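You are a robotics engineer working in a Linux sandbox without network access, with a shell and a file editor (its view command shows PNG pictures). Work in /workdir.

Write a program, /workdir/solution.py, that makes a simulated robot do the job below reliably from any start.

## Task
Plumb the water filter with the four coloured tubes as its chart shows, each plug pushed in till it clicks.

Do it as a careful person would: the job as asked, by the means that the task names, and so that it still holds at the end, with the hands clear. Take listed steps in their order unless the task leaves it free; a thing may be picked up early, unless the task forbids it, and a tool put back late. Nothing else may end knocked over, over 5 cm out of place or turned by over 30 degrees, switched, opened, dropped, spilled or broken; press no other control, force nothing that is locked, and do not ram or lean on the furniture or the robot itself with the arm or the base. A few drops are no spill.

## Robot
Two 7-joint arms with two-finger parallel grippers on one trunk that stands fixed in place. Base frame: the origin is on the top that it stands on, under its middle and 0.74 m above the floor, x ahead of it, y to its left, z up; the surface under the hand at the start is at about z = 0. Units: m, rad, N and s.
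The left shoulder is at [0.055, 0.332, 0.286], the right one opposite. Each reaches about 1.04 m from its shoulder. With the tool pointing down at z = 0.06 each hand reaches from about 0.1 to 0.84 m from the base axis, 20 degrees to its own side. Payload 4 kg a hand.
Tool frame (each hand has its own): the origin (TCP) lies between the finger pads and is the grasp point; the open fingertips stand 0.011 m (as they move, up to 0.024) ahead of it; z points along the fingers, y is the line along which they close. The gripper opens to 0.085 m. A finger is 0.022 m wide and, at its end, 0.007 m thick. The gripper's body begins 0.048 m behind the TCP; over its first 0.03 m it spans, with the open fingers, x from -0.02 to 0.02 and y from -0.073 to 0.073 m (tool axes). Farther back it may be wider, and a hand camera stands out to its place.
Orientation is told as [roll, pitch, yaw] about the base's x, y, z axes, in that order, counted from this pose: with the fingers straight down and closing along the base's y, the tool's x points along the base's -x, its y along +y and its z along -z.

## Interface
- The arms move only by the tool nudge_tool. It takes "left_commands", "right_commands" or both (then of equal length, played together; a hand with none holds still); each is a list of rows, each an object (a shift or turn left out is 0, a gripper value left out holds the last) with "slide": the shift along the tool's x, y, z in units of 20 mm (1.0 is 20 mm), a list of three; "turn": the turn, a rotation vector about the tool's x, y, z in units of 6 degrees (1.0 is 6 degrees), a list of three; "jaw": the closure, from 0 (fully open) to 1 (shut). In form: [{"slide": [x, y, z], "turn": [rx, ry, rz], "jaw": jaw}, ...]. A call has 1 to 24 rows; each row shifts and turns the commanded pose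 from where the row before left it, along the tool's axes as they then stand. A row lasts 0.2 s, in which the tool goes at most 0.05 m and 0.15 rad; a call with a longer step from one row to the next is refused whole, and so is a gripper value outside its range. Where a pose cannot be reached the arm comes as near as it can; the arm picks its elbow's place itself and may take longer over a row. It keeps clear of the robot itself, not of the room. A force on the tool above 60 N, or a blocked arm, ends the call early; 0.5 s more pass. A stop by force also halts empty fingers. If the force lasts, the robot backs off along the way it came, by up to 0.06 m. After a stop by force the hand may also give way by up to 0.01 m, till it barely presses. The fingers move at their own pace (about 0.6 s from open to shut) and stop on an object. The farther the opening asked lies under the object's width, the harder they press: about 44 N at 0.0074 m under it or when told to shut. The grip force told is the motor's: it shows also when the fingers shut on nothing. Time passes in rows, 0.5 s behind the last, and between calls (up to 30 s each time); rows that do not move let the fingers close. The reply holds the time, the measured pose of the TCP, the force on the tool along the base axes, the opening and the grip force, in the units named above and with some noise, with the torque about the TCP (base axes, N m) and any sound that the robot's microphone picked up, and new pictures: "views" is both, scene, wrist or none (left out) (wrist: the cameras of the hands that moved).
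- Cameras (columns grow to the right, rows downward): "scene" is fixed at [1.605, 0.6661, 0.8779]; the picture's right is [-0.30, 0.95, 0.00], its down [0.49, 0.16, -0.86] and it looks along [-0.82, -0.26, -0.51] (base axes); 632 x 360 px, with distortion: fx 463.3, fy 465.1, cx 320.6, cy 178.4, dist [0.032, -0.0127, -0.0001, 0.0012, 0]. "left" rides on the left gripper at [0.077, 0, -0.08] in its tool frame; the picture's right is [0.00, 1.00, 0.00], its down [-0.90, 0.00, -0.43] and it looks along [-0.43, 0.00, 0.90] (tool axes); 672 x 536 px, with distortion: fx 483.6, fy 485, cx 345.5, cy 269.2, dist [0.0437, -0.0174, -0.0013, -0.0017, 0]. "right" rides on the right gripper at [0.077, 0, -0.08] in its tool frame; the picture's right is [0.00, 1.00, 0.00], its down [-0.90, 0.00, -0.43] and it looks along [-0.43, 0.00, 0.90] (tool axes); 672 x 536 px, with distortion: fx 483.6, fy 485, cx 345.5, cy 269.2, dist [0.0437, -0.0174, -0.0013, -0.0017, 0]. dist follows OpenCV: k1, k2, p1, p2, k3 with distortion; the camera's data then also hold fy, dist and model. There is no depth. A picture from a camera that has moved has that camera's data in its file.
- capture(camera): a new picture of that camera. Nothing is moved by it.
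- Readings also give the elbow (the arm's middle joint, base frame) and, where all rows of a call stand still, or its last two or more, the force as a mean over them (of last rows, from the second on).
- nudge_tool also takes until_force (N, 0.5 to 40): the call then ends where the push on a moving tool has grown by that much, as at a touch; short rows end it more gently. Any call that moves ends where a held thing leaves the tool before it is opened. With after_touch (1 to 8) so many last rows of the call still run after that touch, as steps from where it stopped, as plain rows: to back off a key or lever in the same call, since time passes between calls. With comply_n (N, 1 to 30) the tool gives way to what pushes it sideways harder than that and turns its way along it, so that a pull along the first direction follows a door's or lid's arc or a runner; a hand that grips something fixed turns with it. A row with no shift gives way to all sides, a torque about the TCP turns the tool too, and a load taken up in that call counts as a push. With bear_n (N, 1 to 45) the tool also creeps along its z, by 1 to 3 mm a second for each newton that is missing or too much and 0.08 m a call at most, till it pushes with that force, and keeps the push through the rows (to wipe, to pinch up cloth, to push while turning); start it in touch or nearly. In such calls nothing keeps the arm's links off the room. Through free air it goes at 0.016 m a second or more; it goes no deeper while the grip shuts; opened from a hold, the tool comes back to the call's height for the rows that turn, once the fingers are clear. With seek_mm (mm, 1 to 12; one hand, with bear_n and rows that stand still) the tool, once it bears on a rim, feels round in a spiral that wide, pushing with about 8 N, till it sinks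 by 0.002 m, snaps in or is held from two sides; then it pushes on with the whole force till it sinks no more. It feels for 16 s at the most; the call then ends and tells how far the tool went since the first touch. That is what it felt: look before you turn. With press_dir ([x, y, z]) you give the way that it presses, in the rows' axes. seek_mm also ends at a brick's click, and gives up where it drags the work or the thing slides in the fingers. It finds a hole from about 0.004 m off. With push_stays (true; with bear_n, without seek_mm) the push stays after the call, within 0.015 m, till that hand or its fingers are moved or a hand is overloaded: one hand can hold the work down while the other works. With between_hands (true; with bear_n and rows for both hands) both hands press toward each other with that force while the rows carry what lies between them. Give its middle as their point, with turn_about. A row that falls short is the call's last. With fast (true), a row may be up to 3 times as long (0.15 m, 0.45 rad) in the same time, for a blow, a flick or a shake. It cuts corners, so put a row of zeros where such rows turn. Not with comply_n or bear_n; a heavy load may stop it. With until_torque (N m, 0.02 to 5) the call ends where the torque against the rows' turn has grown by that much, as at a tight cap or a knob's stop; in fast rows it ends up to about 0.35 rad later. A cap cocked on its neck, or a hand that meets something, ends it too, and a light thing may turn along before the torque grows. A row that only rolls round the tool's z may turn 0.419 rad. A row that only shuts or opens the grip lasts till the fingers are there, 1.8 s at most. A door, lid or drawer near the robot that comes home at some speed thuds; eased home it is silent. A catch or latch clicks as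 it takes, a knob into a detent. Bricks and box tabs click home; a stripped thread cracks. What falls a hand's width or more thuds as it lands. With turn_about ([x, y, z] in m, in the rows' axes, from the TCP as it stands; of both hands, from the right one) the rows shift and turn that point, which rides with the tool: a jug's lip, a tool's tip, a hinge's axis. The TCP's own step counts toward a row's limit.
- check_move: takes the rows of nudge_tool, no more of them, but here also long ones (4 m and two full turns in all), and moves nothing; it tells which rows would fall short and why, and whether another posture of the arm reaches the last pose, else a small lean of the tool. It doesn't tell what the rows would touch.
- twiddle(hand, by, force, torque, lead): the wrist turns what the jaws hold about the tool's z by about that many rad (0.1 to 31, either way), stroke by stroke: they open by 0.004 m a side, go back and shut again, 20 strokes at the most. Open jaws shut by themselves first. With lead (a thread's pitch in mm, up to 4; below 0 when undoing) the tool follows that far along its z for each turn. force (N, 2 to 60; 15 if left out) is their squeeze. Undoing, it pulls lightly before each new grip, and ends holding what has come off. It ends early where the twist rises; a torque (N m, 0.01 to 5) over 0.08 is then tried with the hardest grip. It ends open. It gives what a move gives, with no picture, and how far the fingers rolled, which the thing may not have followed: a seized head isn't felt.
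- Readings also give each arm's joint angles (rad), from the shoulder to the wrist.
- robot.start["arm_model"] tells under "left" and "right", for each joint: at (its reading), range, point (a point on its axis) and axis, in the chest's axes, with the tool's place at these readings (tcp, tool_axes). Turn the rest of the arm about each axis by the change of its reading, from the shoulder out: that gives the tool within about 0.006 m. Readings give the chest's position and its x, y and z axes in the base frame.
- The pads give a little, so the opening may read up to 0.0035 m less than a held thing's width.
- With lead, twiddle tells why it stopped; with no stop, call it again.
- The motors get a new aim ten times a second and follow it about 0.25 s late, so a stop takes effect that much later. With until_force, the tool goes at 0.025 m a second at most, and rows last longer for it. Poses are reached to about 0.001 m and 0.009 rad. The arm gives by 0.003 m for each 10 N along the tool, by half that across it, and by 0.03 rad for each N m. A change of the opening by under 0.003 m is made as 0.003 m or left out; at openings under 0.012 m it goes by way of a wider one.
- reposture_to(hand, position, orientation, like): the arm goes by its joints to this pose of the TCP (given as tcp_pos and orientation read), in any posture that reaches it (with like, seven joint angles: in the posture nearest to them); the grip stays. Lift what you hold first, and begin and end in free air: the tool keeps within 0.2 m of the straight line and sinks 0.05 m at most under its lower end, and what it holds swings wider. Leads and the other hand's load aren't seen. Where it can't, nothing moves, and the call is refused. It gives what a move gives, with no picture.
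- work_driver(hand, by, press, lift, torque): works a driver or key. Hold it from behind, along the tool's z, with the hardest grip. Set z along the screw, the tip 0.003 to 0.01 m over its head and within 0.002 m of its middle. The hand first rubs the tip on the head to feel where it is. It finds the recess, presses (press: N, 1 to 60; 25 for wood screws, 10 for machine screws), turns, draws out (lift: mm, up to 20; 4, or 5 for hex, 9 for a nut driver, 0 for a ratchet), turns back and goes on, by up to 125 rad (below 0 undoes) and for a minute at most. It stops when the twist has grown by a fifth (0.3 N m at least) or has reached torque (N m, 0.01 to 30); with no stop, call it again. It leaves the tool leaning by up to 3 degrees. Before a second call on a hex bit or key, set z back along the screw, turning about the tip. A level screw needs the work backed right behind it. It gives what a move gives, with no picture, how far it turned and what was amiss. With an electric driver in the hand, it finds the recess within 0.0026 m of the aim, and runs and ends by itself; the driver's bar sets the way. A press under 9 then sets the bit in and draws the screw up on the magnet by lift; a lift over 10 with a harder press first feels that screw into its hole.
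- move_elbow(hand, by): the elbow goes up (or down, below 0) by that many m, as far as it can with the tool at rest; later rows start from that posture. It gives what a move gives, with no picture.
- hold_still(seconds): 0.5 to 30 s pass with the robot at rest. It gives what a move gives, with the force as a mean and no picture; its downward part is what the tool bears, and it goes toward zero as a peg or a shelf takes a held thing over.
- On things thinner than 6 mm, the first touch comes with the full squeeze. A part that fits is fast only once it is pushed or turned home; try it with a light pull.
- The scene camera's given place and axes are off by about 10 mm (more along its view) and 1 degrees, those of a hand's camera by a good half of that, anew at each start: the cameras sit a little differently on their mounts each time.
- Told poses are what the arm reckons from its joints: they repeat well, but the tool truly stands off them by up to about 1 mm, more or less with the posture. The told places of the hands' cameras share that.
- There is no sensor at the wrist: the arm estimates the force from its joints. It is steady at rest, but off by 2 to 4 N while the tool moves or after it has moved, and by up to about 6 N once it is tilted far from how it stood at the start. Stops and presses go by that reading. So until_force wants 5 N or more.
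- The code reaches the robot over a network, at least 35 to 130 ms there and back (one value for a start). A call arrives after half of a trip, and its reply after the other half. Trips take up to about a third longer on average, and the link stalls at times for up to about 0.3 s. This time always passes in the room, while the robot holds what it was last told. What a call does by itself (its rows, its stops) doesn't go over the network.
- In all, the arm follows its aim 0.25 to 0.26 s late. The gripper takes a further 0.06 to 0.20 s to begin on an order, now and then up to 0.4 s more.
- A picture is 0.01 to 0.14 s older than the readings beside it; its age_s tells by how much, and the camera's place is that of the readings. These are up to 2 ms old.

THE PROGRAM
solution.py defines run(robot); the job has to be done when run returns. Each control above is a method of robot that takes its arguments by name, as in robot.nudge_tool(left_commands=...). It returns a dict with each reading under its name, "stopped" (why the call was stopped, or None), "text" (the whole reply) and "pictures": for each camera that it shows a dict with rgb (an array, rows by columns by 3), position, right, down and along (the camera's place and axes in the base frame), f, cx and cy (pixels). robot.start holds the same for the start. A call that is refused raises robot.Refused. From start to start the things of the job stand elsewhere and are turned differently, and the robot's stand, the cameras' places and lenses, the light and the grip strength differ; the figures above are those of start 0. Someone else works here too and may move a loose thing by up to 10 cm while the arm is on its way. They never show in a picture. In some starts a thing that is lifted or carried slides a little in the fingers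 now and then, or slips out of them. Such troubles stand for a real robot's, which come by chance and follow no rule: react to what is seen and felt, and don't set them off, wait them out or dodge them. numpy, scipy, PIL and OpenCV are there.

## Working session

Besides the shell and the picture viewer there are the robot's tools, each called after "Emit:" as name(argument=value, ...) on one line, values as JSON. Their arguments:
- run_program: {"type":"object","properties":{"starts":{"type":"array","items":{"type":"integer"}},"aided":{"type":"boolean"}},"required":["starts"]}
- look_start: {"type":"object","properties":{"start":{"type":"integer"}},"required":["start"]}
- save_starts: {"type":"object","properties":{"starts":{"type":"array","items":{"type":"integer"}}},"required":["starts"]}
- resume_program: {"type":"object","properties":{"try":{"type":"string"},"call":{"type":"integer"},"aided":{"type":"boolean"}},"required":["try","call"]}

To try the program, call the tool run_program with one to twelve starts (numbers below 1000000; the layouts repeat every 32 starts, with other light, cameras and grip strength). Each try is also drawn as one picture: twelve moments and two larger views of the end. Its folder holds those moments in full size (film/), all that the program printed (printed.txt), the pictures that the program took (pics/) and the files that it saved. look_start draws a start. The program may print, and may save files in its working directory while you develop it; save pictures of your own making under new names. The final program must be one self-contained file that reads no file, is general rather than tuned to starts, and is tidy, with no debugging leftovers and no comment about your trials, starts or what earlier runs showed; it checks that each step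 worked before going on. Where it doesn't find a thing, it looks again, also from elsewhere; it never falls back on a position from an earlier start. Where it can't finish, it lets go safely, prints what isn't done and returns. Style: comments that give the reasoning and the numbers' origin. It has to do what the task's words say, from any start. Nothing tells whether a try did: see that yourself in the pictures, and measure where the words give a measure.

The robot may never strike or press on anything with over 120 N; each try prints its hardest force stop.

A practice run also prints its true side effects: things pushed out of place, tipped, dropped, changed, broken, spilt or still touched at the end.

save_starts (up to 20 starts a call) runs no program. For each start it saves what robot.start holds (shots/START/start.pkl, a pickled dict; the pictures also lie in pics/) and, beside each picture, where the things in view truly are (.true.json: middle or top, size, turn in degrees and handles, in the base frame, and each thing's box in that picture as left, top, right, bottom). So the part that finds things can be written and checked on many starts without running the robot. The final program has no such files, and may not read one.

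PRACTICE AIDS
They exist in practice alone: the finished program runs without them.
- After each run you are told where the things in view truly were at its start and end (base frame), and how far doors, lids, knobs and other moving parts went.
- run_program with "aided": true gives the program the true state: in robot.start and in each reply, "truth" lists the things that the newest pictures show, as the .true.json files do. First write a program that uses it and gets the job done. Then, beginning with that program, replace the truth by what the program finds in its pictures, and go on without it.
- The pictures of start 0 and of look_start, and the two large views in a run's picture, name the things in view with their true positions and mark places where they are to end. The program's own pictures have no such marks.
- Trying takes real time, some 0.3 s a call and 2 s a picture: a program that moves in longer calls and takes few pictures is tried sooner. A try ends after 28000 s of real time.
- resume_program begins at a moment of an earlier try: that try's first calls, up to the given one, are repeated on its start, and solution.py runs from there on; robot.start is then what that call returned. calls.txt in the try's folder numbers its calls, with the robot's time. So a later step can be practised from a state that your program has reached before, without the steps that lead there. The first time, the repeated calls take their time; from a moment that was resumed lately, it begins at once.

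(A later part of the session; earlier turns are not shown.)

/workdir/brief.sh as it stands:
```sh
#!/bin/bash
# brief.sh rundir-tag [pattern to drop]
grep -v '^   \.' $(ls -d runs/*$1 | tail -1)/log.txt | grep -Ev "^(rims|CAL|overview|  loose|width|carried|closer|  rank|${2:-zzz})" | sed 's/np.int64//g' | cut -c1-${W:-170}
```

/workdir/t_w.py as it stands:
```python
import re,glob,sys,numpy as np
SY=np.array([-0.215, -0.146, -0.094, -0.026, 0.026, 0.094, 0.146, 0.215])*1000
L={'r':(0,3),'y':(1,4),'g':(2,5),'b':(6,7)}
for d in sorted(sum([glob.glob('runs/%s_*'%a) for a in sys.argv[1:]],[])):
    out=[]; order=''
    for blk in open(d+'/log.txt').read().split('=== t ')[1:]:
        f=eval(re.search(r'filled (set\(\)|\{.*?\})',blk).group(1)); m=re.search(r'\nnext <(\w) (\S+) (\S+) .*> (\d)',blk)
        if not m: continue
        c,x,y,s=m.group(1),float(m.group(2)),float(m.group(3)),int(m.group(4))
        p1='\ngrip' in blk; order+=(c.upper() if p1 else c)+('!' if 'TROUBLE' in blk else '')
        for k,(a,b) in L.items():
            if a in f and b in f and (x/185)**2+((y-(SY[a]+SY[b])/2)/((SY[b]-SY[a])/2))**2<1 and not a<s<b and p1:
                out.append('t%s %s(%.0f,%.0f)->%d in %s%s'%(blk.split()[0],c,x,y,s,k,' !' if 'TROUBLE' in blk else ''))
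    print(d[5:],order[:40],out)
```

```bash
cd /workdir && for s in 65 68 73; do echo "== $s"; ./brief.sh 021_start$s 'before|touch|push' | sed 's/np.float64//g; s/filled {.*//' | cut -c1-150; done
```

```text
== 65
=== t 49.4 filled set() home 
next <b 68.7 -39.4 6.6 yaw 18.6 pitch -1.4 m0.99> 7
grip (20, 0, False) sink 3.4 gap 2.8 
down short 9.1 [-0.85, -0.56, 2.2]
TROUBLE the fingers landed on something
=== t 79.1 filled set() home 
next <b 69.2 -38.8 8.4 yaw 18.2 pitch -2.0 m1.00> 7
grip (20, -7, False) sink 1.0 gap 2.8 
down short 5.1 [-1.48, 0.64, 2.9]
TROUBLE the fingers landed on something
=== t 108.2 filled set() home 
next <b 68.4 -38.2 5.9 yaw 18.2 pitch -2.4 m0.98> 7
handle <b 68.4 -38.2 5.9 yaw 18.2 pitch -2.4 m0.98> 0.016 (0, 0, False) sink 4.0 gap 3.6
free place [0.0, 40.0, 0.0] 0 cost 0.040 True to [68.41, -13.24, 5.88]
down short 6.0 [0.64, -0.07, 2.1]
TROUBLE stopped in row 1 (left hand): the force on the tool changed by as much as was asked; the commanded pose now lies on the row's line, as far alo
=== t 143.0 filled set() home 
next <b 81.3 -40.0 6.1 yaw 17.0 pitch -1.1 m1.00> 7
grip (20, -7, False) sink 0.8 gap 1.7 
down short -0.5 [0.07, -0.78, 1.0]
=== t 197.1 
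next <b 142.9 -32.1 8.9 yaw 72.3 pitch -2.7 m0.97> 6
grip (20, 0, False) sink 3.5 gap 3.0 
down short -0.1 [0.57, 1.27, 0.5]
=== t 249.9 
next <y 63.6 -169.9 8.7 yaw 3.9 pitch 0.5 m1.00> 4
grip (20, 0, False) sink 3.5 gap 4.1 
down short -0.4 [0.85, 0.99, -0.6]
=== t 304.6 
next <y 93.5 -152.5 7.6 yaw 47.2 pitch -3.2 m0.99> 1
grip (20, 7, False) sink 1.0 gap 4.0 
down short 0.5 [0.85, 0.99, 1.4]
=== t 348.4 
next <r 123.1 15.3 8.8 yaw -46.4 pitch -0.3 m0.74> 0
TROUBLE the plug has moved
=== t 366.6 
next <r 122.9 14.4 6.2 yaw -45.4 pitch 3.1 m0.78> 0
TROUBLE the plug has moved
=== t 388.2 
next <r 122.4 14.4 9.7 yaw -44.2 pitch 3.6 m0.76> 0
handle <r 203.4 -50.5 3.0 yaw -40.8 pitch 0.5 m0.00> 0.006 (0, 0, False) sink 1.9 gap 3.3
free place [0.0, -10.0, 0.0] 45 cost 0.081 False to [112.95, -46.3, 9.28]
down short 0.2 [-0.21, 0.64, -0.8]
=== t 426.5 
next <r 98.0 40.1 7.3 yaw -4.7 pitch -0.3 m0.99> 3
grip (20, -7, False) sink 1.0 gap 2.3 
down short -0.5 [0.14, -0.42, 1.1]
=== t 478.2 
next <r 43.7 -102.6 7.2 yaw 10.9 pitch 0.5 m1.00> 0
grip (20, 0, False) sink 3.4 gap 3.9 woven
down short -0.5 [0.28, -0.0, 0.7]
=== t 522.8 
next <g 120.0 75.0 7.8 yaw -8.7 pitch -1.5 m1.00> 2
grip (20, 0, False) sink 3.4 gap 4.0 
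down short -0.2 [-0.28, 0.0, -0.1]
=== t 568.3 
next <g 142.2 148.7 2.3 yaw -63.6 pitch 0.8 m0.94> 5
FREE gap -1000.0
handle <g 161.6 102.7 3.0 yaw -71.0 pitch 0.6 m0.00> 0.006 (0, 0, False) sink 1.9 gap 3.3
free place [-20.0, -40.0, 0.0] 45 cost 0.116 False to [105.27, 94.63, 2.29]
down short 0.5 [-1.34, 1.77, 2.7]
=== t 601.3 
next <g 117.1 107.8 6.2 yaw -61.1 pitch -1.1 m1.00> 5
grip (20, 0, False) sink 3.5 gap 3.7 
down short -0.6 [-0.57, -0.42, 0.9]
=== t 645.6 
== 68
=== t 56.6 filled set() home 
next <b 87.3 -17.6 7.8 yaw 13.8 pitch -1.5 m1.00> 7
grip (20, 0, False) sink 3.4 gap 4.1 
down short -0.0 [-2.05, 1.06, 2.8]
=== t 110.3 
next <b 122.1 12.6 9.7 yaw 60.0 pitch 0.2 m0.97> 6
grip (20, 7, False) sink 1.0 gap 4.1 
down short -0.3 [-0.64, 2.05, 0.9]
=== t 161.1 
next <y 82.7 -148.3 8.1 yaw 10.7 pitch 0.8 m1.00> 4
grip (20, 0, False) sink 3.4 gap 3.9 
down short -0.3 [-1.13, -0.71, 2.0]
=== t 211.0 
next <y 108.6 -155.0 8.1 yaw 53.5 pitch 4.2 m1.00> 1
grip (20, 0, False) sink 3.4 gap 3.0 
down short -0.5 [0.21, -0.21, 2.8]
=== t 254.9 
next <r 67.4 42.8 4.9 yaw 22.4 pitch -1.2 m0.99> 0
grip (20, 0, False) sink 3.4 gap 1.7 
down short -0.6 [0.99, 2.4, 2.3]
=== t 309.3 
next <r 94.0 -39.1 7.3 yaw -48.1 pitch -4.1 m1.00> 3
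grip (20, 0, False) sink 3.4 gap 3.8 
down short -0.9 [-0.5, -0.35, 2.7]
=== t 349.9 
next <g 57.5 176.1 5.6 yaw 0.9 pitch -1.9 m1.00> 2
FREE gap -0.2
handle <g 96.5 175.1 4.9 yaw -0.2 pitch -0.6 m0.00> 0.006 (0, 12, False) sink 0.9 gap 3.2
free place [30.0, -80.0, 0.0] 0 cost 0.125 False to [83.22, 109.34, 8.0]
down short 0.1 [-0.0, -0.42, 0.4]
=== t 389.6 
next <g 94.3 78.7 7.7 yaw 35.0 pitch -5.3 m1.00> 2
grip (20, 7, False) sink 2.4 gap 3.5 
down short 0.4 [0.78, 0.64, 2.9]
=== t 438.6 
next <g 107.4 172.2 10.7 yaw -66.1 pitch -4.6 m1.00> 5
grip (20, 0, False) sink 6.1 gap 3.9 woven
down short -0.1 [-0.57, 0.71, 1.5]
TROUBLE no clear way for the arm
=== t 471.1 
next <g 115.9 152.7 20.8 yaw -67.2 pitch 1.7 m1.00> 5
FREE gap -1.1
handle <g 138.2 101.4 14.0 yaw -65.6 pitch 4.1 m0.00> 0.006 (18, 0, False) sink 6.5 gap 3.3
free place [0.0, -50.0, 0.0] 45 cost 0.121 False to [93.23, 86.89, 20.91]
down short -0.9 [0.49, -0.07, 3.0]
=== t 507.0 
next <g 103.6 95.7 8.0 yaw -50.7 pitch -0.8 m1.00> 5
grip (20, 0, False) sink 3.4 gap 4.0 
down short -1.2 [0.64, 1.77, 0.4]
=== t 551.5 
== 73
=== t 56.5 filled set() home 
next <b 56.4 -41.8 8.2 yaw 5.3 pitch -0.2 m1.00> 7
grip (20, 0, False) sink 3.4 gap 4.4 
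down short -0.5 [-0.49, -2.48, 4.5]
=== t 113.2 
next <b 113.2 2.9 11.6 yaw 59.0 pitch -0.9 m0.99> 6
grip (20, 14, False) sink 2.1 gap 1.4 
down short -0.7 [0.64, -0.49, 2.5]
SEEK depth 13.0 [-12.97, -0.01, -0.38] stopped in row 2 (left hand): it sank and bears again, or is held from two sides; the commanded pose is now the
=== t 178.8 
next <y 96.7 -191.6 8.4 yaw -1.7 pitch -0.2 m1.00> 4
grip (20, 0, False) sink 3.4 gap 4.0 
down short -0.3 [0.99, -1.84, 1.9]
=== t 228.5 
next <y 112.3 -158.4 9.1 yaw 54.5 pitch 0.5 m0.99> 1
grip (20, 7, False) sink 1.0 gap 4.0 
down short 0.5 [-0.21, -0.64, 1.7]
=== t 273.6 
next <g 110.5 172.8 9.2 yaw -6.2 pitch -2.5 m1.00> 2
grip (20, 14, False) sink -1.0 gap 1.0 woven
down short -0.8 [-1.63, -0.21, 0.7]
TROUBLE no clear way for the arm
=== t 310.1 
next <r 88.8 28.5 5.8 yaw 7.1 pitch -1.9 m0.98> 0
FREE gap -6.0
handle <r 133.5 34.3 3.0 yaw 7.3 pitch 3.9 m0.00> 0.006 (0, 0, False) sink 1.3 gap 4.4
free place [0.0, 20.0, 0.0] -30 cost 0.041 True to [91.89, 54.82, 7.99]
down short -0.3 [-0.42, -1.98, 1.1]
=== t 344.7 
next <r 86.8 68.2 6.2 yaw -16.5 pitch -1.0 m0.99> 0
grip (20, 7, False) sink 1.0 gap 2.1 
down short 1.0 [-0.07, -1.48, 2.0]
=== t 394.1 
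next <r 111.3 -28.8 9.5 yaw -55.1 pitch -2.7 m0.99> 3
grip (20, 0, False) sink 3.4 gap 3.6 
down short 0.3 [1.2, -3.18, 1.3]
=== t 437.3 
next <g 129.8 155.0 8.6 yaw 1.2 pitch 0.5 m0.98> 2
FREE gap -9.1
handle <g 245.8 154.5 3.0 yaw 11.4 pitch 0.3 m0.00> 0.006 (-18, 0, False) sink -1.4 gap 3.4
free place [-60.0, -60.0, 0.0] 15 cost 0.136 False to [82.89, 98.48, 7.99]
down short 0.1 [-1.48, -0.64, -0.9]
=== t 483.4 
next <g 81.9 46.4 7.2 yaw 27.3 pitch -1.8 m1.00> 2
grip (20, 0, False) sink 3.4 gap 3.1 
down short -0.8 [0.64, -1.48, 1.3]
=== t 531.6 
next <g 101.6 89.4 8.9 yaw -52.3 pitch -1.1 m1.00> 5
grip (20, 0, False) sink 3.5 gap 4.0 
down short 0.5 [-0.07, -2.62, -0.3]
=== t 575.9 
```

Emit:
run_program(starts=[75,77,78,84,85,86,87,88,90,91,93,95])

```text
start 75: the program ran to its end; ended at 774 s after 525 calls; force stops 0; side effects: none; picture: runs/022_start75/film.png
truly, at the start (base frame, m): red tube middle [0.672, 0.386, 0.006]; red tube plug middle [0.579, 0.461, 0.008], turned 32.0 degrees; red tube plug middle [0.647, 0.503, 0.008], turned 32.0 degrees; yellow tube middle [0.508, 0.208, 0.004]; yellow tube plug middle [0.404, 0.266, 0.008], turned 41.0 degrees; yellow tube plug middle [0.464, 0.319, 0.008], turned 41.0 degrees; green tube middle [0.762, 0.473, 0.004]; green tube plug middle [0.666, 0.546, 0.008], turned 33.0 degrees; green tube plug middle [0.733, 0.59, 0.008], turned 33.0 degrees; blue tube middle [0.694, 0.313, 0.004]; blue tube plug middle [0.586, 0.366, 0.008], turned 44.0 degrees; blue tube plug middle [0.644, 0.421, 0.008], turned 44.0 degrees
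truly, at the end (base frame, m): red tube middle [0.515, 0.319, 0.035]; red tube plug middle [0.508, 0.448, 0.04], turned 44.0 degrees; red tube plug middle [0.375, 0.315, 0.04], turned 46.0 degrees; yellow tube middle [0.559, 0.349, 0.022]; yellow tube plug middle [0.423, 0.363, 0.04], turned 45.0 degrees; yellow tube plug middle [0.545, 0.484, 0.04], turned 44.0 degrees; green tube middle [0.6, 0.392, 0.025]; green tube plug middle [0.46, 0.4, 0.04], turned 46.0 degrees; green tube plug middle [0.593, 0.533, 0.04], turned 44.0 degrees; blue tube middle [0.716, 0.503, 0.023]; blue tube plug middle [0.63, 0.569, 0.04], turned 45.0 degrees; blue tube plug middle [0.679, 0.618, 0.04], turned 44.0 degrees
All eight plugs are home.

start 77: the program ran to its end; ended at 762 s after 528 calls; force stops 0; side effects: none; picture: runs/022_start77/film.png
truly, at the start (base frame, m): red tube middle [0.683, 0.365, 0.004]; red tube plug middle [0.588, 0.438, 0.008], turned 33.0 degrees; red tube plug middle [0.655, 0.481, 0.008], turned 33.0 degrees; yellow tube middle [0.607, 0.202, 0.006]; yellow tube plug middle [0.519, 0.277, 0.008], turned 30.0 degrees; yellow tube plug middle [0.565, 0.312, 0.008], turned 39.0 degrees; green tube middle [0.76, 0.466, 0.004]; green tube plug middle [0.671, 0.546, 0.008], turned 29.0 degrees; green tube plug middle [0.741, 0.584, 0.008], turned 29.0 degrees; blue tube middle [0.521, 0.267, 0.004]; blue tube plug middle [0.437, 0.352, 0.008], turned 25.0 degrees; blue tube plug middle [0.51, 0.386, 0.008], turned 25.0 degrees
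truly, at the end (base frame, m): red tube middle [0.515, 0.308, 0.022]; red tube plug middle [0.375, 0.315, 0.04], turned 46.0 degrees; red tube plug middle [0.508, 0.448, 0.04], turned 44.0 degrees; yellow tube middle [0.552, 0.355, 0.033]; yellow tube plug middle [0.545, 0.485, 0.04], turned 44.0 degrees; yellow tube plug middle [0.423, 0.363, 0.04], turned 46.0 degrees; green tube middle [0.6, 0.392, 0.025]; green tube plug middle [0.46, 0.4, 0.04], turned 46.0 degrees; green tube plug middle [0.593, 0.533, 0.04], turned 44.0 degrees; blue tube middle [0.733, 0.516, 0.023]; blue tube plug middle [0.629, 0.57, 0.04], turned 44.0 degrees; blue tube plug middle [0.678, 0.618, 0.04], turned 44.0 degrees
All eight plugs are home.

start 78: the program ran to its end; ended at 504 s after 331 calls; force stops 0; side effects: none; picture: runs/022_start78/film.png
truly, at the start (base frame, m): red tube middle [0.495, -0.635, 0.004]; red tube plug middle [0.534, -0.522, 0.008], turned -39.0 degrees; red tube plug middle [0.597, -0.572, 0.008], turned -39.0 degrees; yellow tube middle [0.269, -0.578, 0.004]; yellow tube plug middle [0.317, -0.47, 0.008], turned -44.0 degrees; yellow tube plug middle [0.376, -0.524, 0.008], turned -44.0 degrees; green tube middle [0.543, -0.749, 0.004]; green tube plug middle [0.59, -0.639, 0.008], turned -43.0 degrees; green tube plug middle [0.649, -0.693, 0.008], turned -43.0 degrees; blue tube middle [0.336, -0.487, 0.004]; blue tube plug middle [0.393, -0.382, 0.008], turned -48.0 degrees; blue tube plug middle [0.446, -0.442, 0.008], turned -49.0 degrees
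truly, at the end (base frame, m): red tube middle [0.379, -0.444, 0.021]; red tube plug middle [0.385, -0.304, 0.04], turned -44.0 degrees; red tube plug middle [0.518, -0.437, 0.04], turned -46.0 degrees; yellow tube middle [0.429, -0.474, 0.029]; yellow tube plug middle [0.555, -0.474, 0.04], turned -46.0 degrees; yellow tube plug middle [0.434, -0.353, 0.04], turned -44.0 degrees; green tube middle [0.461, -0.53, 0.031]; green tube plug middle [0.471, -0.389, 0.04], turned -45.0 degrees; green tube plug middle [0.603, -0.522, 0.04], turned -45.0 degrees; blue tube middle [0.586, -0.662, 0.023]; blue tube plug middle [0.64, -0.559, 0.04], turned -45.0 degrees; blue tube plug middle [0.689, -0.608, 0.04], turned -45.0 degrees
All eight plugs are home.

start 84: the program ran to its end; ended at 525 s after 369 calls; force stops 0; side effects: none; picture: runs/022_start84/film.png
truly, at the start (base frame, m): red tube middle [0.648, 0.388, 0.004]; red tube plug middle [0.572, 0.48, 0.008], turned 20.0 degrees; red tube plug middle [0.647, 0.508, 0.008], turned 20.0 degrees; yellow tube middle [0.482, 0.206, 0.004]; yellow tube plug middle [0.39, 0.283, 0.008], turned 30.0 degrees; yellow tube plug middle [0.459, 0.323, 0.008], turned 30.0 degrees; green tube middle [0.827, 0.505, 0.004]; green tube plug middle [0.711, 0.535, 0.008], turned 56.0 degrees; green tube plug middle [0.755, 0.602, 0.008], turned 56.0 degrees; blue tube middle [0.574, 0.286, 0.004]; blue tube plug middle [0.495, 0.376, 0.008], turned 22.0 degrees; blue tube plug middle [0.57, 0.406, 0.008], turned 22.0 degrees
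truly, at the end (base frame, m): red tube middle [0.514, 0.308, 0.022]; red tube plug middle [0.374, 0.314, 0.04], turned 45.0 degrees; red tube plug middle [0.508, 0.448, 0.04], turned 45.0 degrees; yellow tube middle [0.559, 0.349, 0.023]; yellow tube plug middle [0.423, 0.363, 0.04], turned 45.0 degrees; yellow tube plug middle [0.545, 0.485, 0.04], turned 44.0 degrees; green tube middle [0.6, 0.392, 0.026]; green tube plug middle [0.46, 0.4, 0.04], turned 45.0 degrees; blue tube middle [0.733, 0.516, 0.023]
All eight plugs are home.

start 85: the program ran to its end; ended at 600 s after 404 calls; force stops 0; side effects: none; picture: runs/022_start85/film.png
truly, at the start (base frame, m): red tube middle [0.418, -0.683, 0.004]; red tube plug middle [0.456, -0.57, 0.008], turned -38.0 degrees; red tube plug middle [0.519, -0.62, 0.008], turned -38.0 degrees; yellow tube middle [0.24, -0.578, 0.006]; yellow tube plug middle [0.3, -0.477, 0.008], turned -50.0 degrees; yellow tube plug middle [0.345, -0.526, 0.008], turned -43.0 degrees; green tube middle [0.524, -0.813, 0.004]; green tube plug middle [0.517, -0.693, 0.008], turned -16.0 degrees; green tube plug middle [0.594, -0.716, 0.008], turned -16.0 degrees; blue tube middle [0.322, -0.56, 0.006]; blue tube plug middle [0.361, -0.438, 0.008], turned -50.0 degrees; blue tube plug middle [0.41, -0.501, 0.008], turned -51.0 degrees
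truly, at the end (base frame, m): red tube middle [0.343, -0.479, 0.022]; red tube plug middle [0.35, -0.339, 0.04], turned -45.0 degrees; red tube plug middle [0.483, -0.473, 0.04], turned -45.0 degrees; yellow tube middle [0.384, -0.524, 0.023]; yellow tube plug middle [0.399, -0.388, 0.04], turned -44.0 degrees; yellow tube plug middle [0.52, -0.509, 0.04], turned -45.0 degrees; green tube middle [0.427, -0.565, 0.026]; green tube plug middle [0.435, -0.425, 0.04], turned -45.0 degrees; green tube plug middle [0.568, -0.558, 0.04], turned -45.0 degrees; blue tube middle [0.576, -0.715, 0.029]; blue tube plug middle [0.605, -0.594, 0.04], turned -45.0 degrees; blue tube plug middle [0.654, -0.643, 0.04], turned -45.0 degrees
All eight plugs are home.

start 86: the program ran to its end; ended at 616 s after 405 calls; force stops 0; side effects: none; picture: runs/022_start86/film.png
truly, at the start (base frame, m): red tube middle [0.44, -0.665, 0.006]; red tube plug middle [0.473, -0.547, 0.008], turned -35.0 degrees; red tube plug middle [0.551, -0.61, 0.008], turned -45.0 degrees; yellow tube middle [0.275, -0.418, 0.004]; yellow tube plug middle [0.331, -0.312, 0.008], turned -47.0 degrees; yellow tube plug middle [0.385, -0.371, 0.008], turned -47.0 degrees; green tube middle [0.504, -0.641, 0.004]; green tube plug middle [0.608, -0.581, 0.008], turned -80.0 degrees; green tube plug middle [0.623, -0.659, 0.008], turned -79.0 degrees; blue tube middle [0.342, -0.563, 0.004]; blue tube plug middle [0.397, -0.457, 0.008], turned -47.0 degrees; blue tube plug middle [0.452, -0.515, 0.008], turned -47.0 degrees
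truly, at the end (base frame, m): red tube middle [0.378, -0.445, 0.026]; red tube plug middle [0.385, -0.304, 0.04], turned -45.0 degrees; red tube plug middle [0.519, -0.437, 0.04], turned -45.0 degrees; yellow tube middle [0.42, -0.488, 0.022]; yellow tube plug middle [0.434, -0.353, 0.04], turned -45.0 degrees; yellow tube plug middle [0.555, -0.474, 0.04], turned -45.0 degrees; green tube middle [0.462, -0.53, 0.027]; green tube plug middle [0.47, -0.39, 0.04], turned -44.0 degrees; green tube plug middle [0.603, -0.522, 0.04], turned -45.0 degrees; blue tube middle [0.587, -0.662, 0.023]; blue tube plug middle [0.64, -0.559, 0.04], turned -45.0 degrees; blue tube plug middle [0.689, -0.608, 0.04], turned -45.0 degrees
All eight plugs are home.

start 87: the program ran to its end; ended at 1543 s after 1074 calls; force stops 0; side effects: none; picture: runs/022_start87/film.png
truly, at the start (base frame, m): red tube middle [0.721, 0.38, 0.006]; red tube plug middle [0.609, 0.416, 0.008], turned 52.0 degrees; red tube plug middle [0.649, 0.474, 0.008], turned 57.0 degrees; yellow tube middle [0.472, 0.195, 0.004]; yellow tube plug middle [0.392, 0.284, 0.008], turned 22.0 degrees; yellow tube plug middle [0.466, 0.314, 0.008], turned 22.0 degrees; green tube middle [0.766, 0.436, 0.006]; green tube plug middle [0.718, 0.551, 0.008], turned 7.0 degrees; green tube plug middle [0.802, 0.548, 0.008], turned 3.0 degrees; blue tube middle [0.677, 0.344, 0.006]; blue tube plug middle [0.57, 0.401, 0.008], turned 44.0 degrees; blue tube plug middle [0.631, 0.452, 0.008], turned 43.0 degrees
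truly, at the end (base frame, m): red tube middle [0.524, 0.367, 0.03]; red tube plug middle [0.375, 0.315, 0.04], turned 48.0 degrees; red tube plug middle [0.509, 0.448, 0.04], turned 46.0 degrees; yellow tube middle [0.56, 0.348, 0.031]; yellow tube plug middle [0.423, 0.363, 0.04], turned 45.0 degrees; yellow tube plug middle [0.545, 0.484, 0.04], turned 44.0 degrees; green tube middle [0.608, 0.493, 0.041]; green tube plug middle [0.547, 0.514, 0.098], turned -77.0 degrees; green tube plug middle [0.593, 0.533, 0.04], turned 46.0 degrees; blue tube middle [0.653, 0.502, 0.026]; blue tube plug middle [0.63, 0.569, 0.04], turned 44.0 degrees; blue tube plug middle [0.678, 0.618, 0.04], turned 43.0 degrees
Not done (sockets counted from the left): green in socket 3

start 88: the program ran to its end; ended at 584 s after 378 calls; force stops 0; side effects: none; picture: runs/022_start88/film.png
truly, at the start (base frame, m): red tube middle [0.669, 0.272, 0.006]; red tube plug middle [0.581, 0.347, 0.008], turned 30.0 degrees; red tube plug middle [0.631, 0.384, 0.008], turned 37.0 degrees; yellow tube middle [0.461, 0.155, 0.004]; yellow tube plug middle [0.384, 0.246, 0.008], turned 20.0 degrees; yellow tube plug middle [0.459, 0.274, 0.008], turned 20.0 degrees; green tube middle [0.828, 0.543, 0.004]; green tube plug middle [0.709, 0.548, 0.008], turned 68.0 degrees; green tube plug middle [0.739, 0.622, 0.008], turned 68.0 degrees; blue tube middle [0.601, 0.323, 0.004]; blue tube plug middle [0.483, 0.336, 0.008], turned 62.0 degrees; blue tube plug middle [0.516, 0.409, 0.008], turned 64.0 degrees
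truly, at the end (base frame, m): red tube middle [0.515, 0.308, 0.026]; red tube plug middle [0.508, 0.448, 0.04], turned -136.0 degrees; red tube plug middle [0.374, 0.314, 0.04], turned -135.0 degrees; yellow tube middle [0.559, 0.349, 0.025]; yellow tube plug middle [0.423, 0.363, 0.04], turned 45.0 degrees; yellow tube plug middle [0.545, 0.485, 0.04], turned 44.0 degrees; green tube middle [0.6, 0.391, 0.027]; green tube plug middle [0.46, 0.4, 0.04], turned 45.0 degrees; green tube plug middle [0.593, 0.533, 0.04], turned 45.0 degrees; blue tube middle [0.733, 0.516, 0.023]; blue tube plug middle [0.63, 0.57, 0.04], turned 45.0 degrees; blue tube plug middle [0.678, 0.618, 0.04], turned 45.0 degrees
All eight plugs are home.

start 90: the program ran to its end; ended at 971 s after 627 calls; force stops 0; side effects: none; picture: runs/022_start90/film.png
truly, at the start (base frame, m): red tube middle [0.432, -0.719, 0.004]; red tube plug middle [0.449, -0.6, 0.008], turned -28.0 degrees; red tube plug middle [0.52, -0.637, 0.008], turned -28.0 degrees; yellow tube middle [0.228, -0.522, 0.004]; yellow tube plug middle [0.258, -0.406, 0.008], turned -34.0 degrees; yellow tube plug middle [0.324, -0.452, 0.008], turned -34.0 degrees; green tube middle [0.602, -0.782, 0.004]; green tube plug middle [0.617, -0.663, 0.008], turned -27.0 degrees; green tube plug middle [0.689, -0.699, 0.008], turned -27.0 degrees; blue tube middle [0.34, -0.563, 0.004]; blue tube plug middle [0.389, -0.454, 0.008], turned -44.0 degrees; blue tube plug middle [0.447, -0.51, 0.008], turned -44.0 degrees
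truly, at the end (base frame, m): red tube middle [0.344, -0.481, 0.022]; red tube plug middle [0.349, -0.34, 0.04], turned -43.0 degrees; red tube plug middle [0.483, -0.473, 0.04], turned -46.0 degrees; yellow tube middle [0.385, -0.524, 0.023]; yellow tube plug middle [0.399, -0.388, 0.04], turned -44.0 degrees; yellow tube plug middle [0.52, -0.509, 0.04], turned -45.0 degrees; green tube middle [0.449, -0.554, 0.036]; green tube plug middle [0.568, -0.557, 0.04], turned -46.0 degrees; green tube plug middle [0.435, -0.426, 0.04], turned -44.0 degrees; blue tube middle [0.551, -0.698, 0.023]; blue tube plug middle [0.605, -0.594, 0.04], turned -45.0 degrees; blue tube plug middle [0.653, -0.643, 0.04], turned -46.0 degrees
All eight plugs are home.

start 91: the program ran to its end; ended at 567 s after 382 calls; force stops 0; side effects: none; picture: runs/022_start91/film.png
truly, at the start (base frame, m): red tube middle [0.721, 0.398, 0.004]; red tube plug middle [0.61, 0.442, 0.008], turned 49.0 degrees; red tube plug middle [0.663, 0.502, 0.008], turned 49.0 degrees; yellow tube middle [0.65, 0.219, 0.005]; yellow tube plug middle [0.528, 0.245, 0.008], turned 57.0 degrees; yellow tube plug middle [0.594, 0.331, 0.008], turned 46.0 degrees; green tube middle [0.775, 0.49, 0.004]; green tube plug middle [0.669, 0.545, 0.008], turned 43.0 degrees; green tube plug middle [0.727, 0.6, 0.008], turned 43.0 degrees; blue tube middle [0.603, 0.329, 0.004]; blue tube plug middle [0.486, 0.353, 0.008], turned 58.0 degrees; blue tube plug middle [0.527, 0.422, 0.008], turned 59.0 degrees
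truly, at the end (base frame, m): red tube middle [0.513, 0.304, 0.026]; red tube plug middle [0.375, 0.314, 0.04], turned 45.0 degrees; red tube plug middle [0.508, 0.448, 0.04], turned 44.0 degrees; yellow tube middle [0.558, 0.348, 0.022]; yellow tube plug middle [0.423, 0.363, 0.04], turned 45.0 degrees; yellow tube plug middle [0.545, 0.484, 0.04], turned 44.0 degrees; green tube middle [0.6, 0.391, 0.029]; green tube plug middle [0.46, 0.4, 0.04], turned 45.0 degrees; green tube plug middle [0.593, 0.533, 0.04], turned 45.0 degrees; blue tube middle [0.733, 0.516, 0.022]; blue tube plug middle [0.63, 0.569, 0.04], turned 44.0 degrees; blue tube plug middle [0.678, 0.618, 0.04], turned 45.0 degrees
All eight plugs are home.

start 93: the program ran to its end; ended at 619 s after 419 calls; force stops 0; side effects: none; picture: runs/022_start93/film.png
truly, at the start (base frame, m): red tube middle [0.401, -0.67, 0.004]; red tube plug middle [0.461, -0.567, 0.008], turned -50.0 degrees; red tube plug middle [0.513, -0.628, 0.008], turned -49.0 degrees; yellow tube middle [0.256, -0.463, 0.004]; yellow tube plug middle [0.299, -0.352, 0.008], turned -41.0 degrees; yellow tube plug middle [0.36, -0.404, 0.008], turned -40.0 degrees; green tube middle [0.519, -0.785, 0.004]; green tube plug middle [0.555, -0.67, 0.008], turned -37.0 degrees; green tube plug middle [0.619, -0.718, 0.008], turned -37.0 degrees; blue tube middle [0.306, -0.563, 0.004]; blue tube plug middle [0.375, -0.465, 0.008], turned -55.0 degrees; blue tube plug middle [0.421, -0.53, 0.008], turned -55.0 degrees
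truly, at the end (base frame, m): red tube middle [0.343, -0.479, 0.022]; red tube plug middle [0.35, -0.339, 0.04], turned -45.0 degrees; red tube plug middle [0.483, -0.473, 0.04], turned -45.0 degrees; yellow tube middle [0.384, -0.524, 0.023]; yellow tube plug middle [0.399, -0.388, 0.04], turned -45.0 degrees; yellow tube plug middle [0.52, -0.509, 0.04], turned -46.0 degrees; green tube middle [0.428, -0.565, 0.025]; green tube plug middle [0.435, -0.425, 0.04], turned -44.0 degrees; green tube plug middle [0.568, -0.558, 0.04], turned -45.0 degrees; blue tube middle [0.55, -0.697, 0.023]; blue tube plug middle [0.605, -0.594, 0.04], turned -46.0 degrees; blue tube plug middle [0.654, -0.643, 0.04], turned -46.0 degrees
All eight plugs are home.

start 95: the program ran to its end; ended at 559 s after 375 calls; force stops 0; side effects: none; picture: runs/022_start95/film.png
truly, at the start (base frame, m): red tube middle [0.701, 0.425, 0.004]; red tube plug middle [0.582, 0.438, 0.008], turned 65.0 degrees; red tube plug middle [0.617, 0.51, 0.008], turned 65.0 degrees; yellow tube middle [0.557, 0.194, 0.005]; yellow tube plug middle [0.484, 0.29, 0.008], turned 17.0 degrees; yellow tube plug middle [0.574, 0.316, 0.008], turned 11.0 degrees; green tube middle [0.871, 0.492, 0.004]; green tube plug middle [0.754, 0.466, 0.008], turned 83.0 degrees; green tube plug middle [0.764, 0.545, 0.008], turned 83.0 degrees; blue tube middle [0.587, 0.303, 0.004]; blue tube plug middle [0.483, 0.362, 0.008], turned 41.0 degrees; blue tube plug middle [0.543, 0.415, 0.008], turned 41.0 degrees
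truly, at the end (base frame, m): red tube middle [0.514, 0.305, 0.025]; red tube plug middle [0.374, 0.314, 0.04], turned 45.0 degrees; red tube plug middle [0.508, 0.448, 0.04], turned 44.0 degrees; yellow tube middle [0.559, 0.349, 0.022]; yellow tube plug middle [0.423, 0.363, 0.04], turned 46.0 degrees; yellow tube plug middle [0.545, 0.485, 0.04], turned 45.0 degrees; green tube middle [0.6, 0.391, 0.028]; green tube plug middle [0.46, 0.4, 0.04], turned 45.0 degrees; green tube plug middle [0.593, 0.533, 0.04], turned 44.0 degrees; blue tube middle [0.712, 0.502, 0.027]; blue tube plug middle [0.63, 0.57, 0.04], turned 45.0 degrees; blue tube plug middle [0.678, 0.618, 0.04], turned 44.0 degrees
All eight plugs are home.
```

```bash
cd /workdir; python t_w.py 022; for s in 87; do echo "== $s"; ./brief.sh 022_start$s 'before|touch|push|down short' | sed 's/np.float64//g; s/filled {.*//' | cut -c1-130; done; grep -h -o 'heard.*' runs/022_*/log.txt | grep -v snap | cut -c1-80 | sed 's/[0-9.]*//g' | sort | uniq -c
```

```text
022_start75 BBYYrrrrgGGrRrr!rR []
022_start77 BBr!r!rRr!rRyygGGyYY ['t715.6 y(50,-110)->4 in r']
022_start78 BBRRYYGG ['t338.0 y(36,-90)->4 in r', 't395.7 g(102,171)->2 in b']
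022_start84 BBYYRRggGgG []
022_start85 BBYyYRRgGG []
022_start86 BbBYYrRRGG []
022_start87 RRBBYyYr!gggG!gG!G!ggG!g!ggg!gG!G!gG!G!g ['t205.9 b(165,-103)->6 in r', 't271.1 y(87,-164)->4 in r']
022_start88 BBYYrRRgGgG []
022_start90 BBYYRRggGggg!ggG ['t912.4 g(180,-124)->5 in r']
022_start91 BBRRyYYggGG []
022_start93 BBYYrRRgGG ['t567.4 g(114,170)->5 in b']
022_start95 BBRRyYYgGgG []
== 87
=== t 48.9 filled set() home 
next <r 106.9 23.8 8.6 yaw 7.3 pitch -0.8 m0.99> 0
grip (20, 0, False) sink 3.4 gap 3.7 
=== t 104.6 
next <r 94.6 48.7 8.1 yaw -59.2 pitch -1.6 m1.00> 3
grip (20, 0, False) sink 3.4 gap 2.7 
=== t 150.3 
next <b 81.0 11.2 7.2 yaw -55.7 pitch -2.4 m1.00> 7
grip (20, -14, False) sink -1.8 gap 1.1 
=== t 205.9 
next <b 165.1 -102.9 12.4 yaw 104.2 pitch 5.5 m0.99> 6
grip (20, 0, False) sink 2.2 gap 4.1 woven
=== t 271.1 
next <y 87.0 -164.3 7.3 yaw -19.0 pitch 0.0 m1.00> 4
grip (20, 0, False) sink 3.5 gap 3.9 woven
=== t 327.8 
next <y 82.9 -144.3 8.6 yaw 42.4 pitch -2.4 m0.99> 1
FREE gap -1.3
handle <y 118.6 -111.0 3.5 yaw 42.7 pitch 3.9 m0.00> 0.006 (0, 0, False) sink 1.8 gap 4.4
free place [80.0, 10.0, 0.0] -45 cost 0.113 True to [135.29, -106.83, 8.01]
=== t 362.9 
next <y 106.9 -130.3 8.1 yaw 39.1 pitch 4.5 m0.99> 1
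grip (20, 0, False) sink 3.5 gap 3.3 
=== t 407.2 
next <r 12.8 -25.2 41.9 yaw 3.1 pitch 1.4 m0.93> 3
FREE gap -7.5
handle <r 65.4 -1.2 33.9 yaw 74.4 pitch 5.1 m0.00> 0.006 (0, 12, False) sink 6.2 gap 0.8
free place [120.0, -140.0, 0.0] 15 cost 0.237 False to [130.29, -164.24, 40.89]
TROUBLE stopped in row 4 (left hand): the force on the tool changed by as much as was asked; the commanded pose now lies on the ro
=== t 441.3 
seated <r 10.8 -25.7 39.9 yaw 1.0 pitch 0.4 m0.92> [0.34, -0.36, -0.18]
=== t 457.8 
next <g 145.0 101.6 10.8 yaw -149.4 pitch -4.3 m0.99> 2
FREE gap -1000.0
handle <g 83.2 62.0 17.3 yaw -142.8 pitch -15.1 m0.00> 0.006 (0, 0, True) sink 6.2 gap 0.7
free place [60.0, -10.0, 0.0] 15 cost 0.269 False to [175.24, 107.75, 10.21]
=== t 501.8 
next <g 189.8 99.3 10.5 yaw -150.1 pitch 1.0 m1.00> 2
FREE gap -1000.0
handle <g 189.8 99.3 10.5 yaw -150.1 pitch 1.0 m1.00> 0.016 (-18, 0, True) sink 4.2 gap 3.8
free place [-20.0, 0.0, 0.0] 45 cost 0.184 True to [184.8, 99.29, 10.52]
=== t 533.5 
next <g 169.4 102.9 10.6 yaw -145.2 pitch -0.6 m0.99> 2
FREE gap -1000.0
handle <g 169.0 102.9 8.8 yaw -143.6 pitch -11.7 m0.99> 0.016 (-18, 0, True) sink 4.0 gap 3.6
free place [0.0, 20.0, 0.0] 45 cost 0.173 True to [168.98, 107.85, 8.81]
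=== t 585.4 
next <g 166.5 122.9 10.2 yaw -134.4 pitch 2.2 m0.99> 2
grip (20, -21, False) sink -0.3 gap 3.8 
TROUBLE stopped in row 2 (left hand): the arm was blocked (upper arm on something outside); the commanded pose is now the measured
=== t 612.4 
next <g 166.2 122.6 9.4 yaw -133.1 pitch -9.2 m1.00> 2
FREE gap -1000.0
handle <g 166.2 122.6 9.4 yaw -133.1 pitch -9.2 m1.00> 0.016 ((-13.0), (12.0), True) sink 3.9 gap 2.5
free place [30.0, 30.0, 0.0] 15 cost 0.182 True to [185.55, 142.0, 9.42]
=== t 646.8 
seated <b 10.1 214.1 40.2 yaw -0.4 pitch 0.7 m0.95> [-0.04, -0.08, 0.18]
=== t 664.4 
next <g 118.4 124.1 14.9 yaw -102.2 pitch 3.4 m0.99> 2
grip (20, -7, False) sink -1.8 gap 1.4 
TROUBLE the fingers missed
=== t 697.7 
next <g 118.1 127.1 13.1 yaw -101.3 pitch -1.8 m0.99> 2
grip (20, -21, False) sink -1.8 gap -2.3 
TROUBLE stopped in row 7 (left hand): the held thing left the tool; the commanded pose is now the measured one
=== t 731.4 
next <g 185.2 96.0 7.1 yaw -147.1 pitch 4.5 m1.00> 2
handle <g 185.2 96.0 7.1 yaw -147.1 pitch 4.5 m1.00> 0.016 (0, 12, True) sink 1.4 gap 3.8
free place [0.0, -20.0, 0.0] 45 cost 0.179 True to [185.18, 91.02, 7.12]
=== t 762.9 
next <g 192.6 84.2 7.5 yaw -146.9 pitch -0.0 m1.00> 2
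FREE gap -1000.0
handle <g 192.6 84.2 7.5 yaw -146.9 pitch -0.0 m1.00> 0.016 (-18, 0, True) sink 3.3 gap 3.9
free place [-20.0, 0.0, 0.0] 45 cost 0.179 True to [187.63, 84.16, 7.52]
=== t 793.2 
next <g 169.3 106.8 9.3 yaw -134.0 pitch 1.5 m1.00> 2
grip (20, -21, False) sink -0.4 gap 2.9 
TROUBLE the fingers landed on something
=== t 822.5 
next <g 168.9 107.0 8.7 yaw -133.3 pitch -7.7 m1.00> 2
TROUBLE stopped in row 21 (left hand): the arm was blocked (upper arm on something outside); the commanded pose is now the measure
=== t 846.8 
seated <b 10.1 213.8 40.1 yaw -0.5 pitch 0.7 m0.95> [-0.17, -0.26, 0.08]
=== t 868.6 
next <g 169.3 106.9 8.8 yaw -134.0 pitch 1.6 m1.00> 2
handle <g 169.3 106.9 8.8 yaw -134.0 pitch 1.6 m1.00> 0.016 (0, 12, True) sink 3.7 gap 3.7
free place [20.0, -20.0, 0.0] 45 cost 0.164 True to [178.64, 97.53, 8.82]
=== t 899.0 
next <g 190.5 95.0 10.2 yaw -139.6 pitch 2.6 m0.99> 2
FREE gap -1000.0
handle <g 190.1 94.9 9.0 yaw -138.5 pitch -11.6 m1.00> 0.016 (-18, 0, True) sink 4.0 gap 3.8
free place [0.0, 20.0, 0.0] 45 cost 0.164 True to [190.12, 99.86, 9.02]
=== t 947.4 
next <g 184.0 107.2 7.4 yaw -133.4 pitch 1.6 m0.99> 2
TROUBLE stopped in row 21 (left hand): the arm was blocked (upper arm on something outside); the commanded pose is now the measure
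=== t 973.6 
next <g 183.5 107.3 8.0 yaw -133.7 pitch -1.4 m0.99> 2
FREE gap -1000.0
handle <g 183.5 107.3 8.0 yaw -133.7 pitch -1.4 m0.99> 0.016 (0, 12, True) sink 2.9 gap 3.8
free place [-10.0, -20.0, 0.0] 45 cost 0.158 True to [180.18, 100.69, 8.04]
=== t 1011.0 
next <g 184.0 101.5 10.3 yaw -131.5 pitch 3.1 m0.99> 2
grip (20, -21, False) sink -0.0 gap 4.2 
TROUBLE stopped in row 3 (left hand): the arm was blocked (upper arm on something outside); the commanded pose is now the measured
=== t 1041.2 
next <g 183.5 101.5 10.2 yaw -133.4 pitch 3.1 m0.99> 2
grip (20, -21, False) sink 0.1 gap 3.9 
TROUBLE stopped in row 3 (left hand): the arm was blocked; the commanded pose is now the measured one
=== t 1068.2 
next <g 183.2 101.6 7.9 yaw -131.1 pitch -5.9 m1.00> 2
handle <g 150.3 65.8 16.3 yaw -143.3 pitch -24.7 m0.00> 0.006 (-18, 0, True) sink 6.0 gap 3.0
free place [0.0, 0.0, 0.0] 30 cost 0.141 True to [175.49, 105.54, 7.88]
=== t 1100.3 
next <g 179.9 107.3 9.2 yaw -128.4 pitch 3.4 m1.00> 2
grip (20, -21, False) sink -0.4 gap 3.9 
TROUBLE the fingers landed on something
=== t 1133.8 
next <g 179.6 107.5 8.8 yaw -128.8 pitch -0.8 m0.99> 2
grip (20, -21, False) sink -0.6 gap 3.8 
TROUBLE the fingers landed on something
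=== t 1167.6 
next <g 179.5 106.9 10.1 yaw -127.3 pitch -6.1 m0.99> 2
handle <g 179.5 106.9 10.1 yaw -127.3 pitch -6.1 m0.99> 0.016 ((-14.0), (11.0), True) sink 4.1 gap 3.8
free place [-20.0, 0.0, 0.0] 45 cost 0.144 True to [174.46, 106.92, 10.13]
=== t 1200.2 
next <g 120.1 120.1 12.1 yaw -107.3 pitch 1.5 m1.00> 2
grip (20, -21, False) sink -0.1 gap 0.2 
TROUBLE stopped in row 11 (left hand): the force on the tool changed by as much as was asked; the commanded pose now lies on the r
=== t 1240.3 
next <g 249.6 -7.9 9.7 yaw -178.7 pitch -1.2 m0.97> 5
grip (20, 14, False) sink -1.4 gap -2.5 
=== t 1306.4 
next <g 54.5 95.1 39.4 yaw -168.6 pitch 8.2 m0.00> 2
handle <g 10.5 93.3 33.0 yaw 177.2 pitch 2.6 m0.00> 0.006 (18, 0, True) sink 6.2 gap -2.2
free place [130.0, -70.0, 0.0] 45 cost 0.453 False to [155.85, 61.53, 39.63]
TROUBLE the fingers landed on something
=== t 1328.9 
next <g 60.5 96.3 40.7 yaw -160.2 pitch 18.2 m0.00> 2
TROUBLE no room for the fingers on the tube
=== t 1341.7 
next <g 54.5 95.3 39.5 yaw -168.9 pitch 9.8 m0.00> 2
TROUBLE no room for the fingers on the tube
=== t 1358.8 
next <g 54.5 94.8 39.5 yaw -173.7 pitch 7.7 m0.00> 2
TROUBLE no room for the fingers on the tube
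=== t 1379.1 
next <g 60.5 96.5 40.9 yaw -161.0 pitch 19.8 m0.00> 2
TROUBLE no room for the fingers on the tube
=== t 1395.4 
next <g 60.5 96.6 40.7 yaw -159.9 pitch 18.3 m0.00> 2
TROUBLE no room for the fingers on the tube
=== t 1414.0 
next <g 54.5 95.0 39.5 yaw -171.3 pitch 6.9 m0.00> 2
TROUBLE no room for the fingers on the tube
=== t 1432.3 
next <g 60.5 96.6 40.8 yaw -160.0 pitch 19.1 m0.00> 2
TROUBLE no room for the fingers on the tube
=== t 1443.9 
next <g 54.5 95.2 39.5 yaw -168.5 pitch 9.1 m0.00> 2
TROUBLE no room for the fingers on the tube
=== t 1460.8 
next <g 54.5 94.8 39.5 yaw -172.1 pitch 7.5 m0.00> 2
TROUBLE no room for the fingers on the tube
=== t 1478.7 
next <g 60.5 96.1 40.5 yaw -160.0 pitch 18.2 m0.00> 2
TROUBLE no room for the fingers on the tube
=== t 1490.0 
next <g 54.5 94.9 39.4 yaw -169.5 pitch 9.7 m0.00> 2
TROUBLE no room for the fingers on the tube
=== t 1505.8 
next <g 54.5 94.8 39.5 yaw -171.8 pitch 7.9 m0.00> 2
TROUBLE no room for the fingers on the tube
=== t 1522.4 
next <g 60.5 96.6 40.9 yaw -162.3 pitch 20.5 m0.00> 2
TROUBLE no room for the fingers on the tube
=== t 1542.4 
      2 heard: thud 
```

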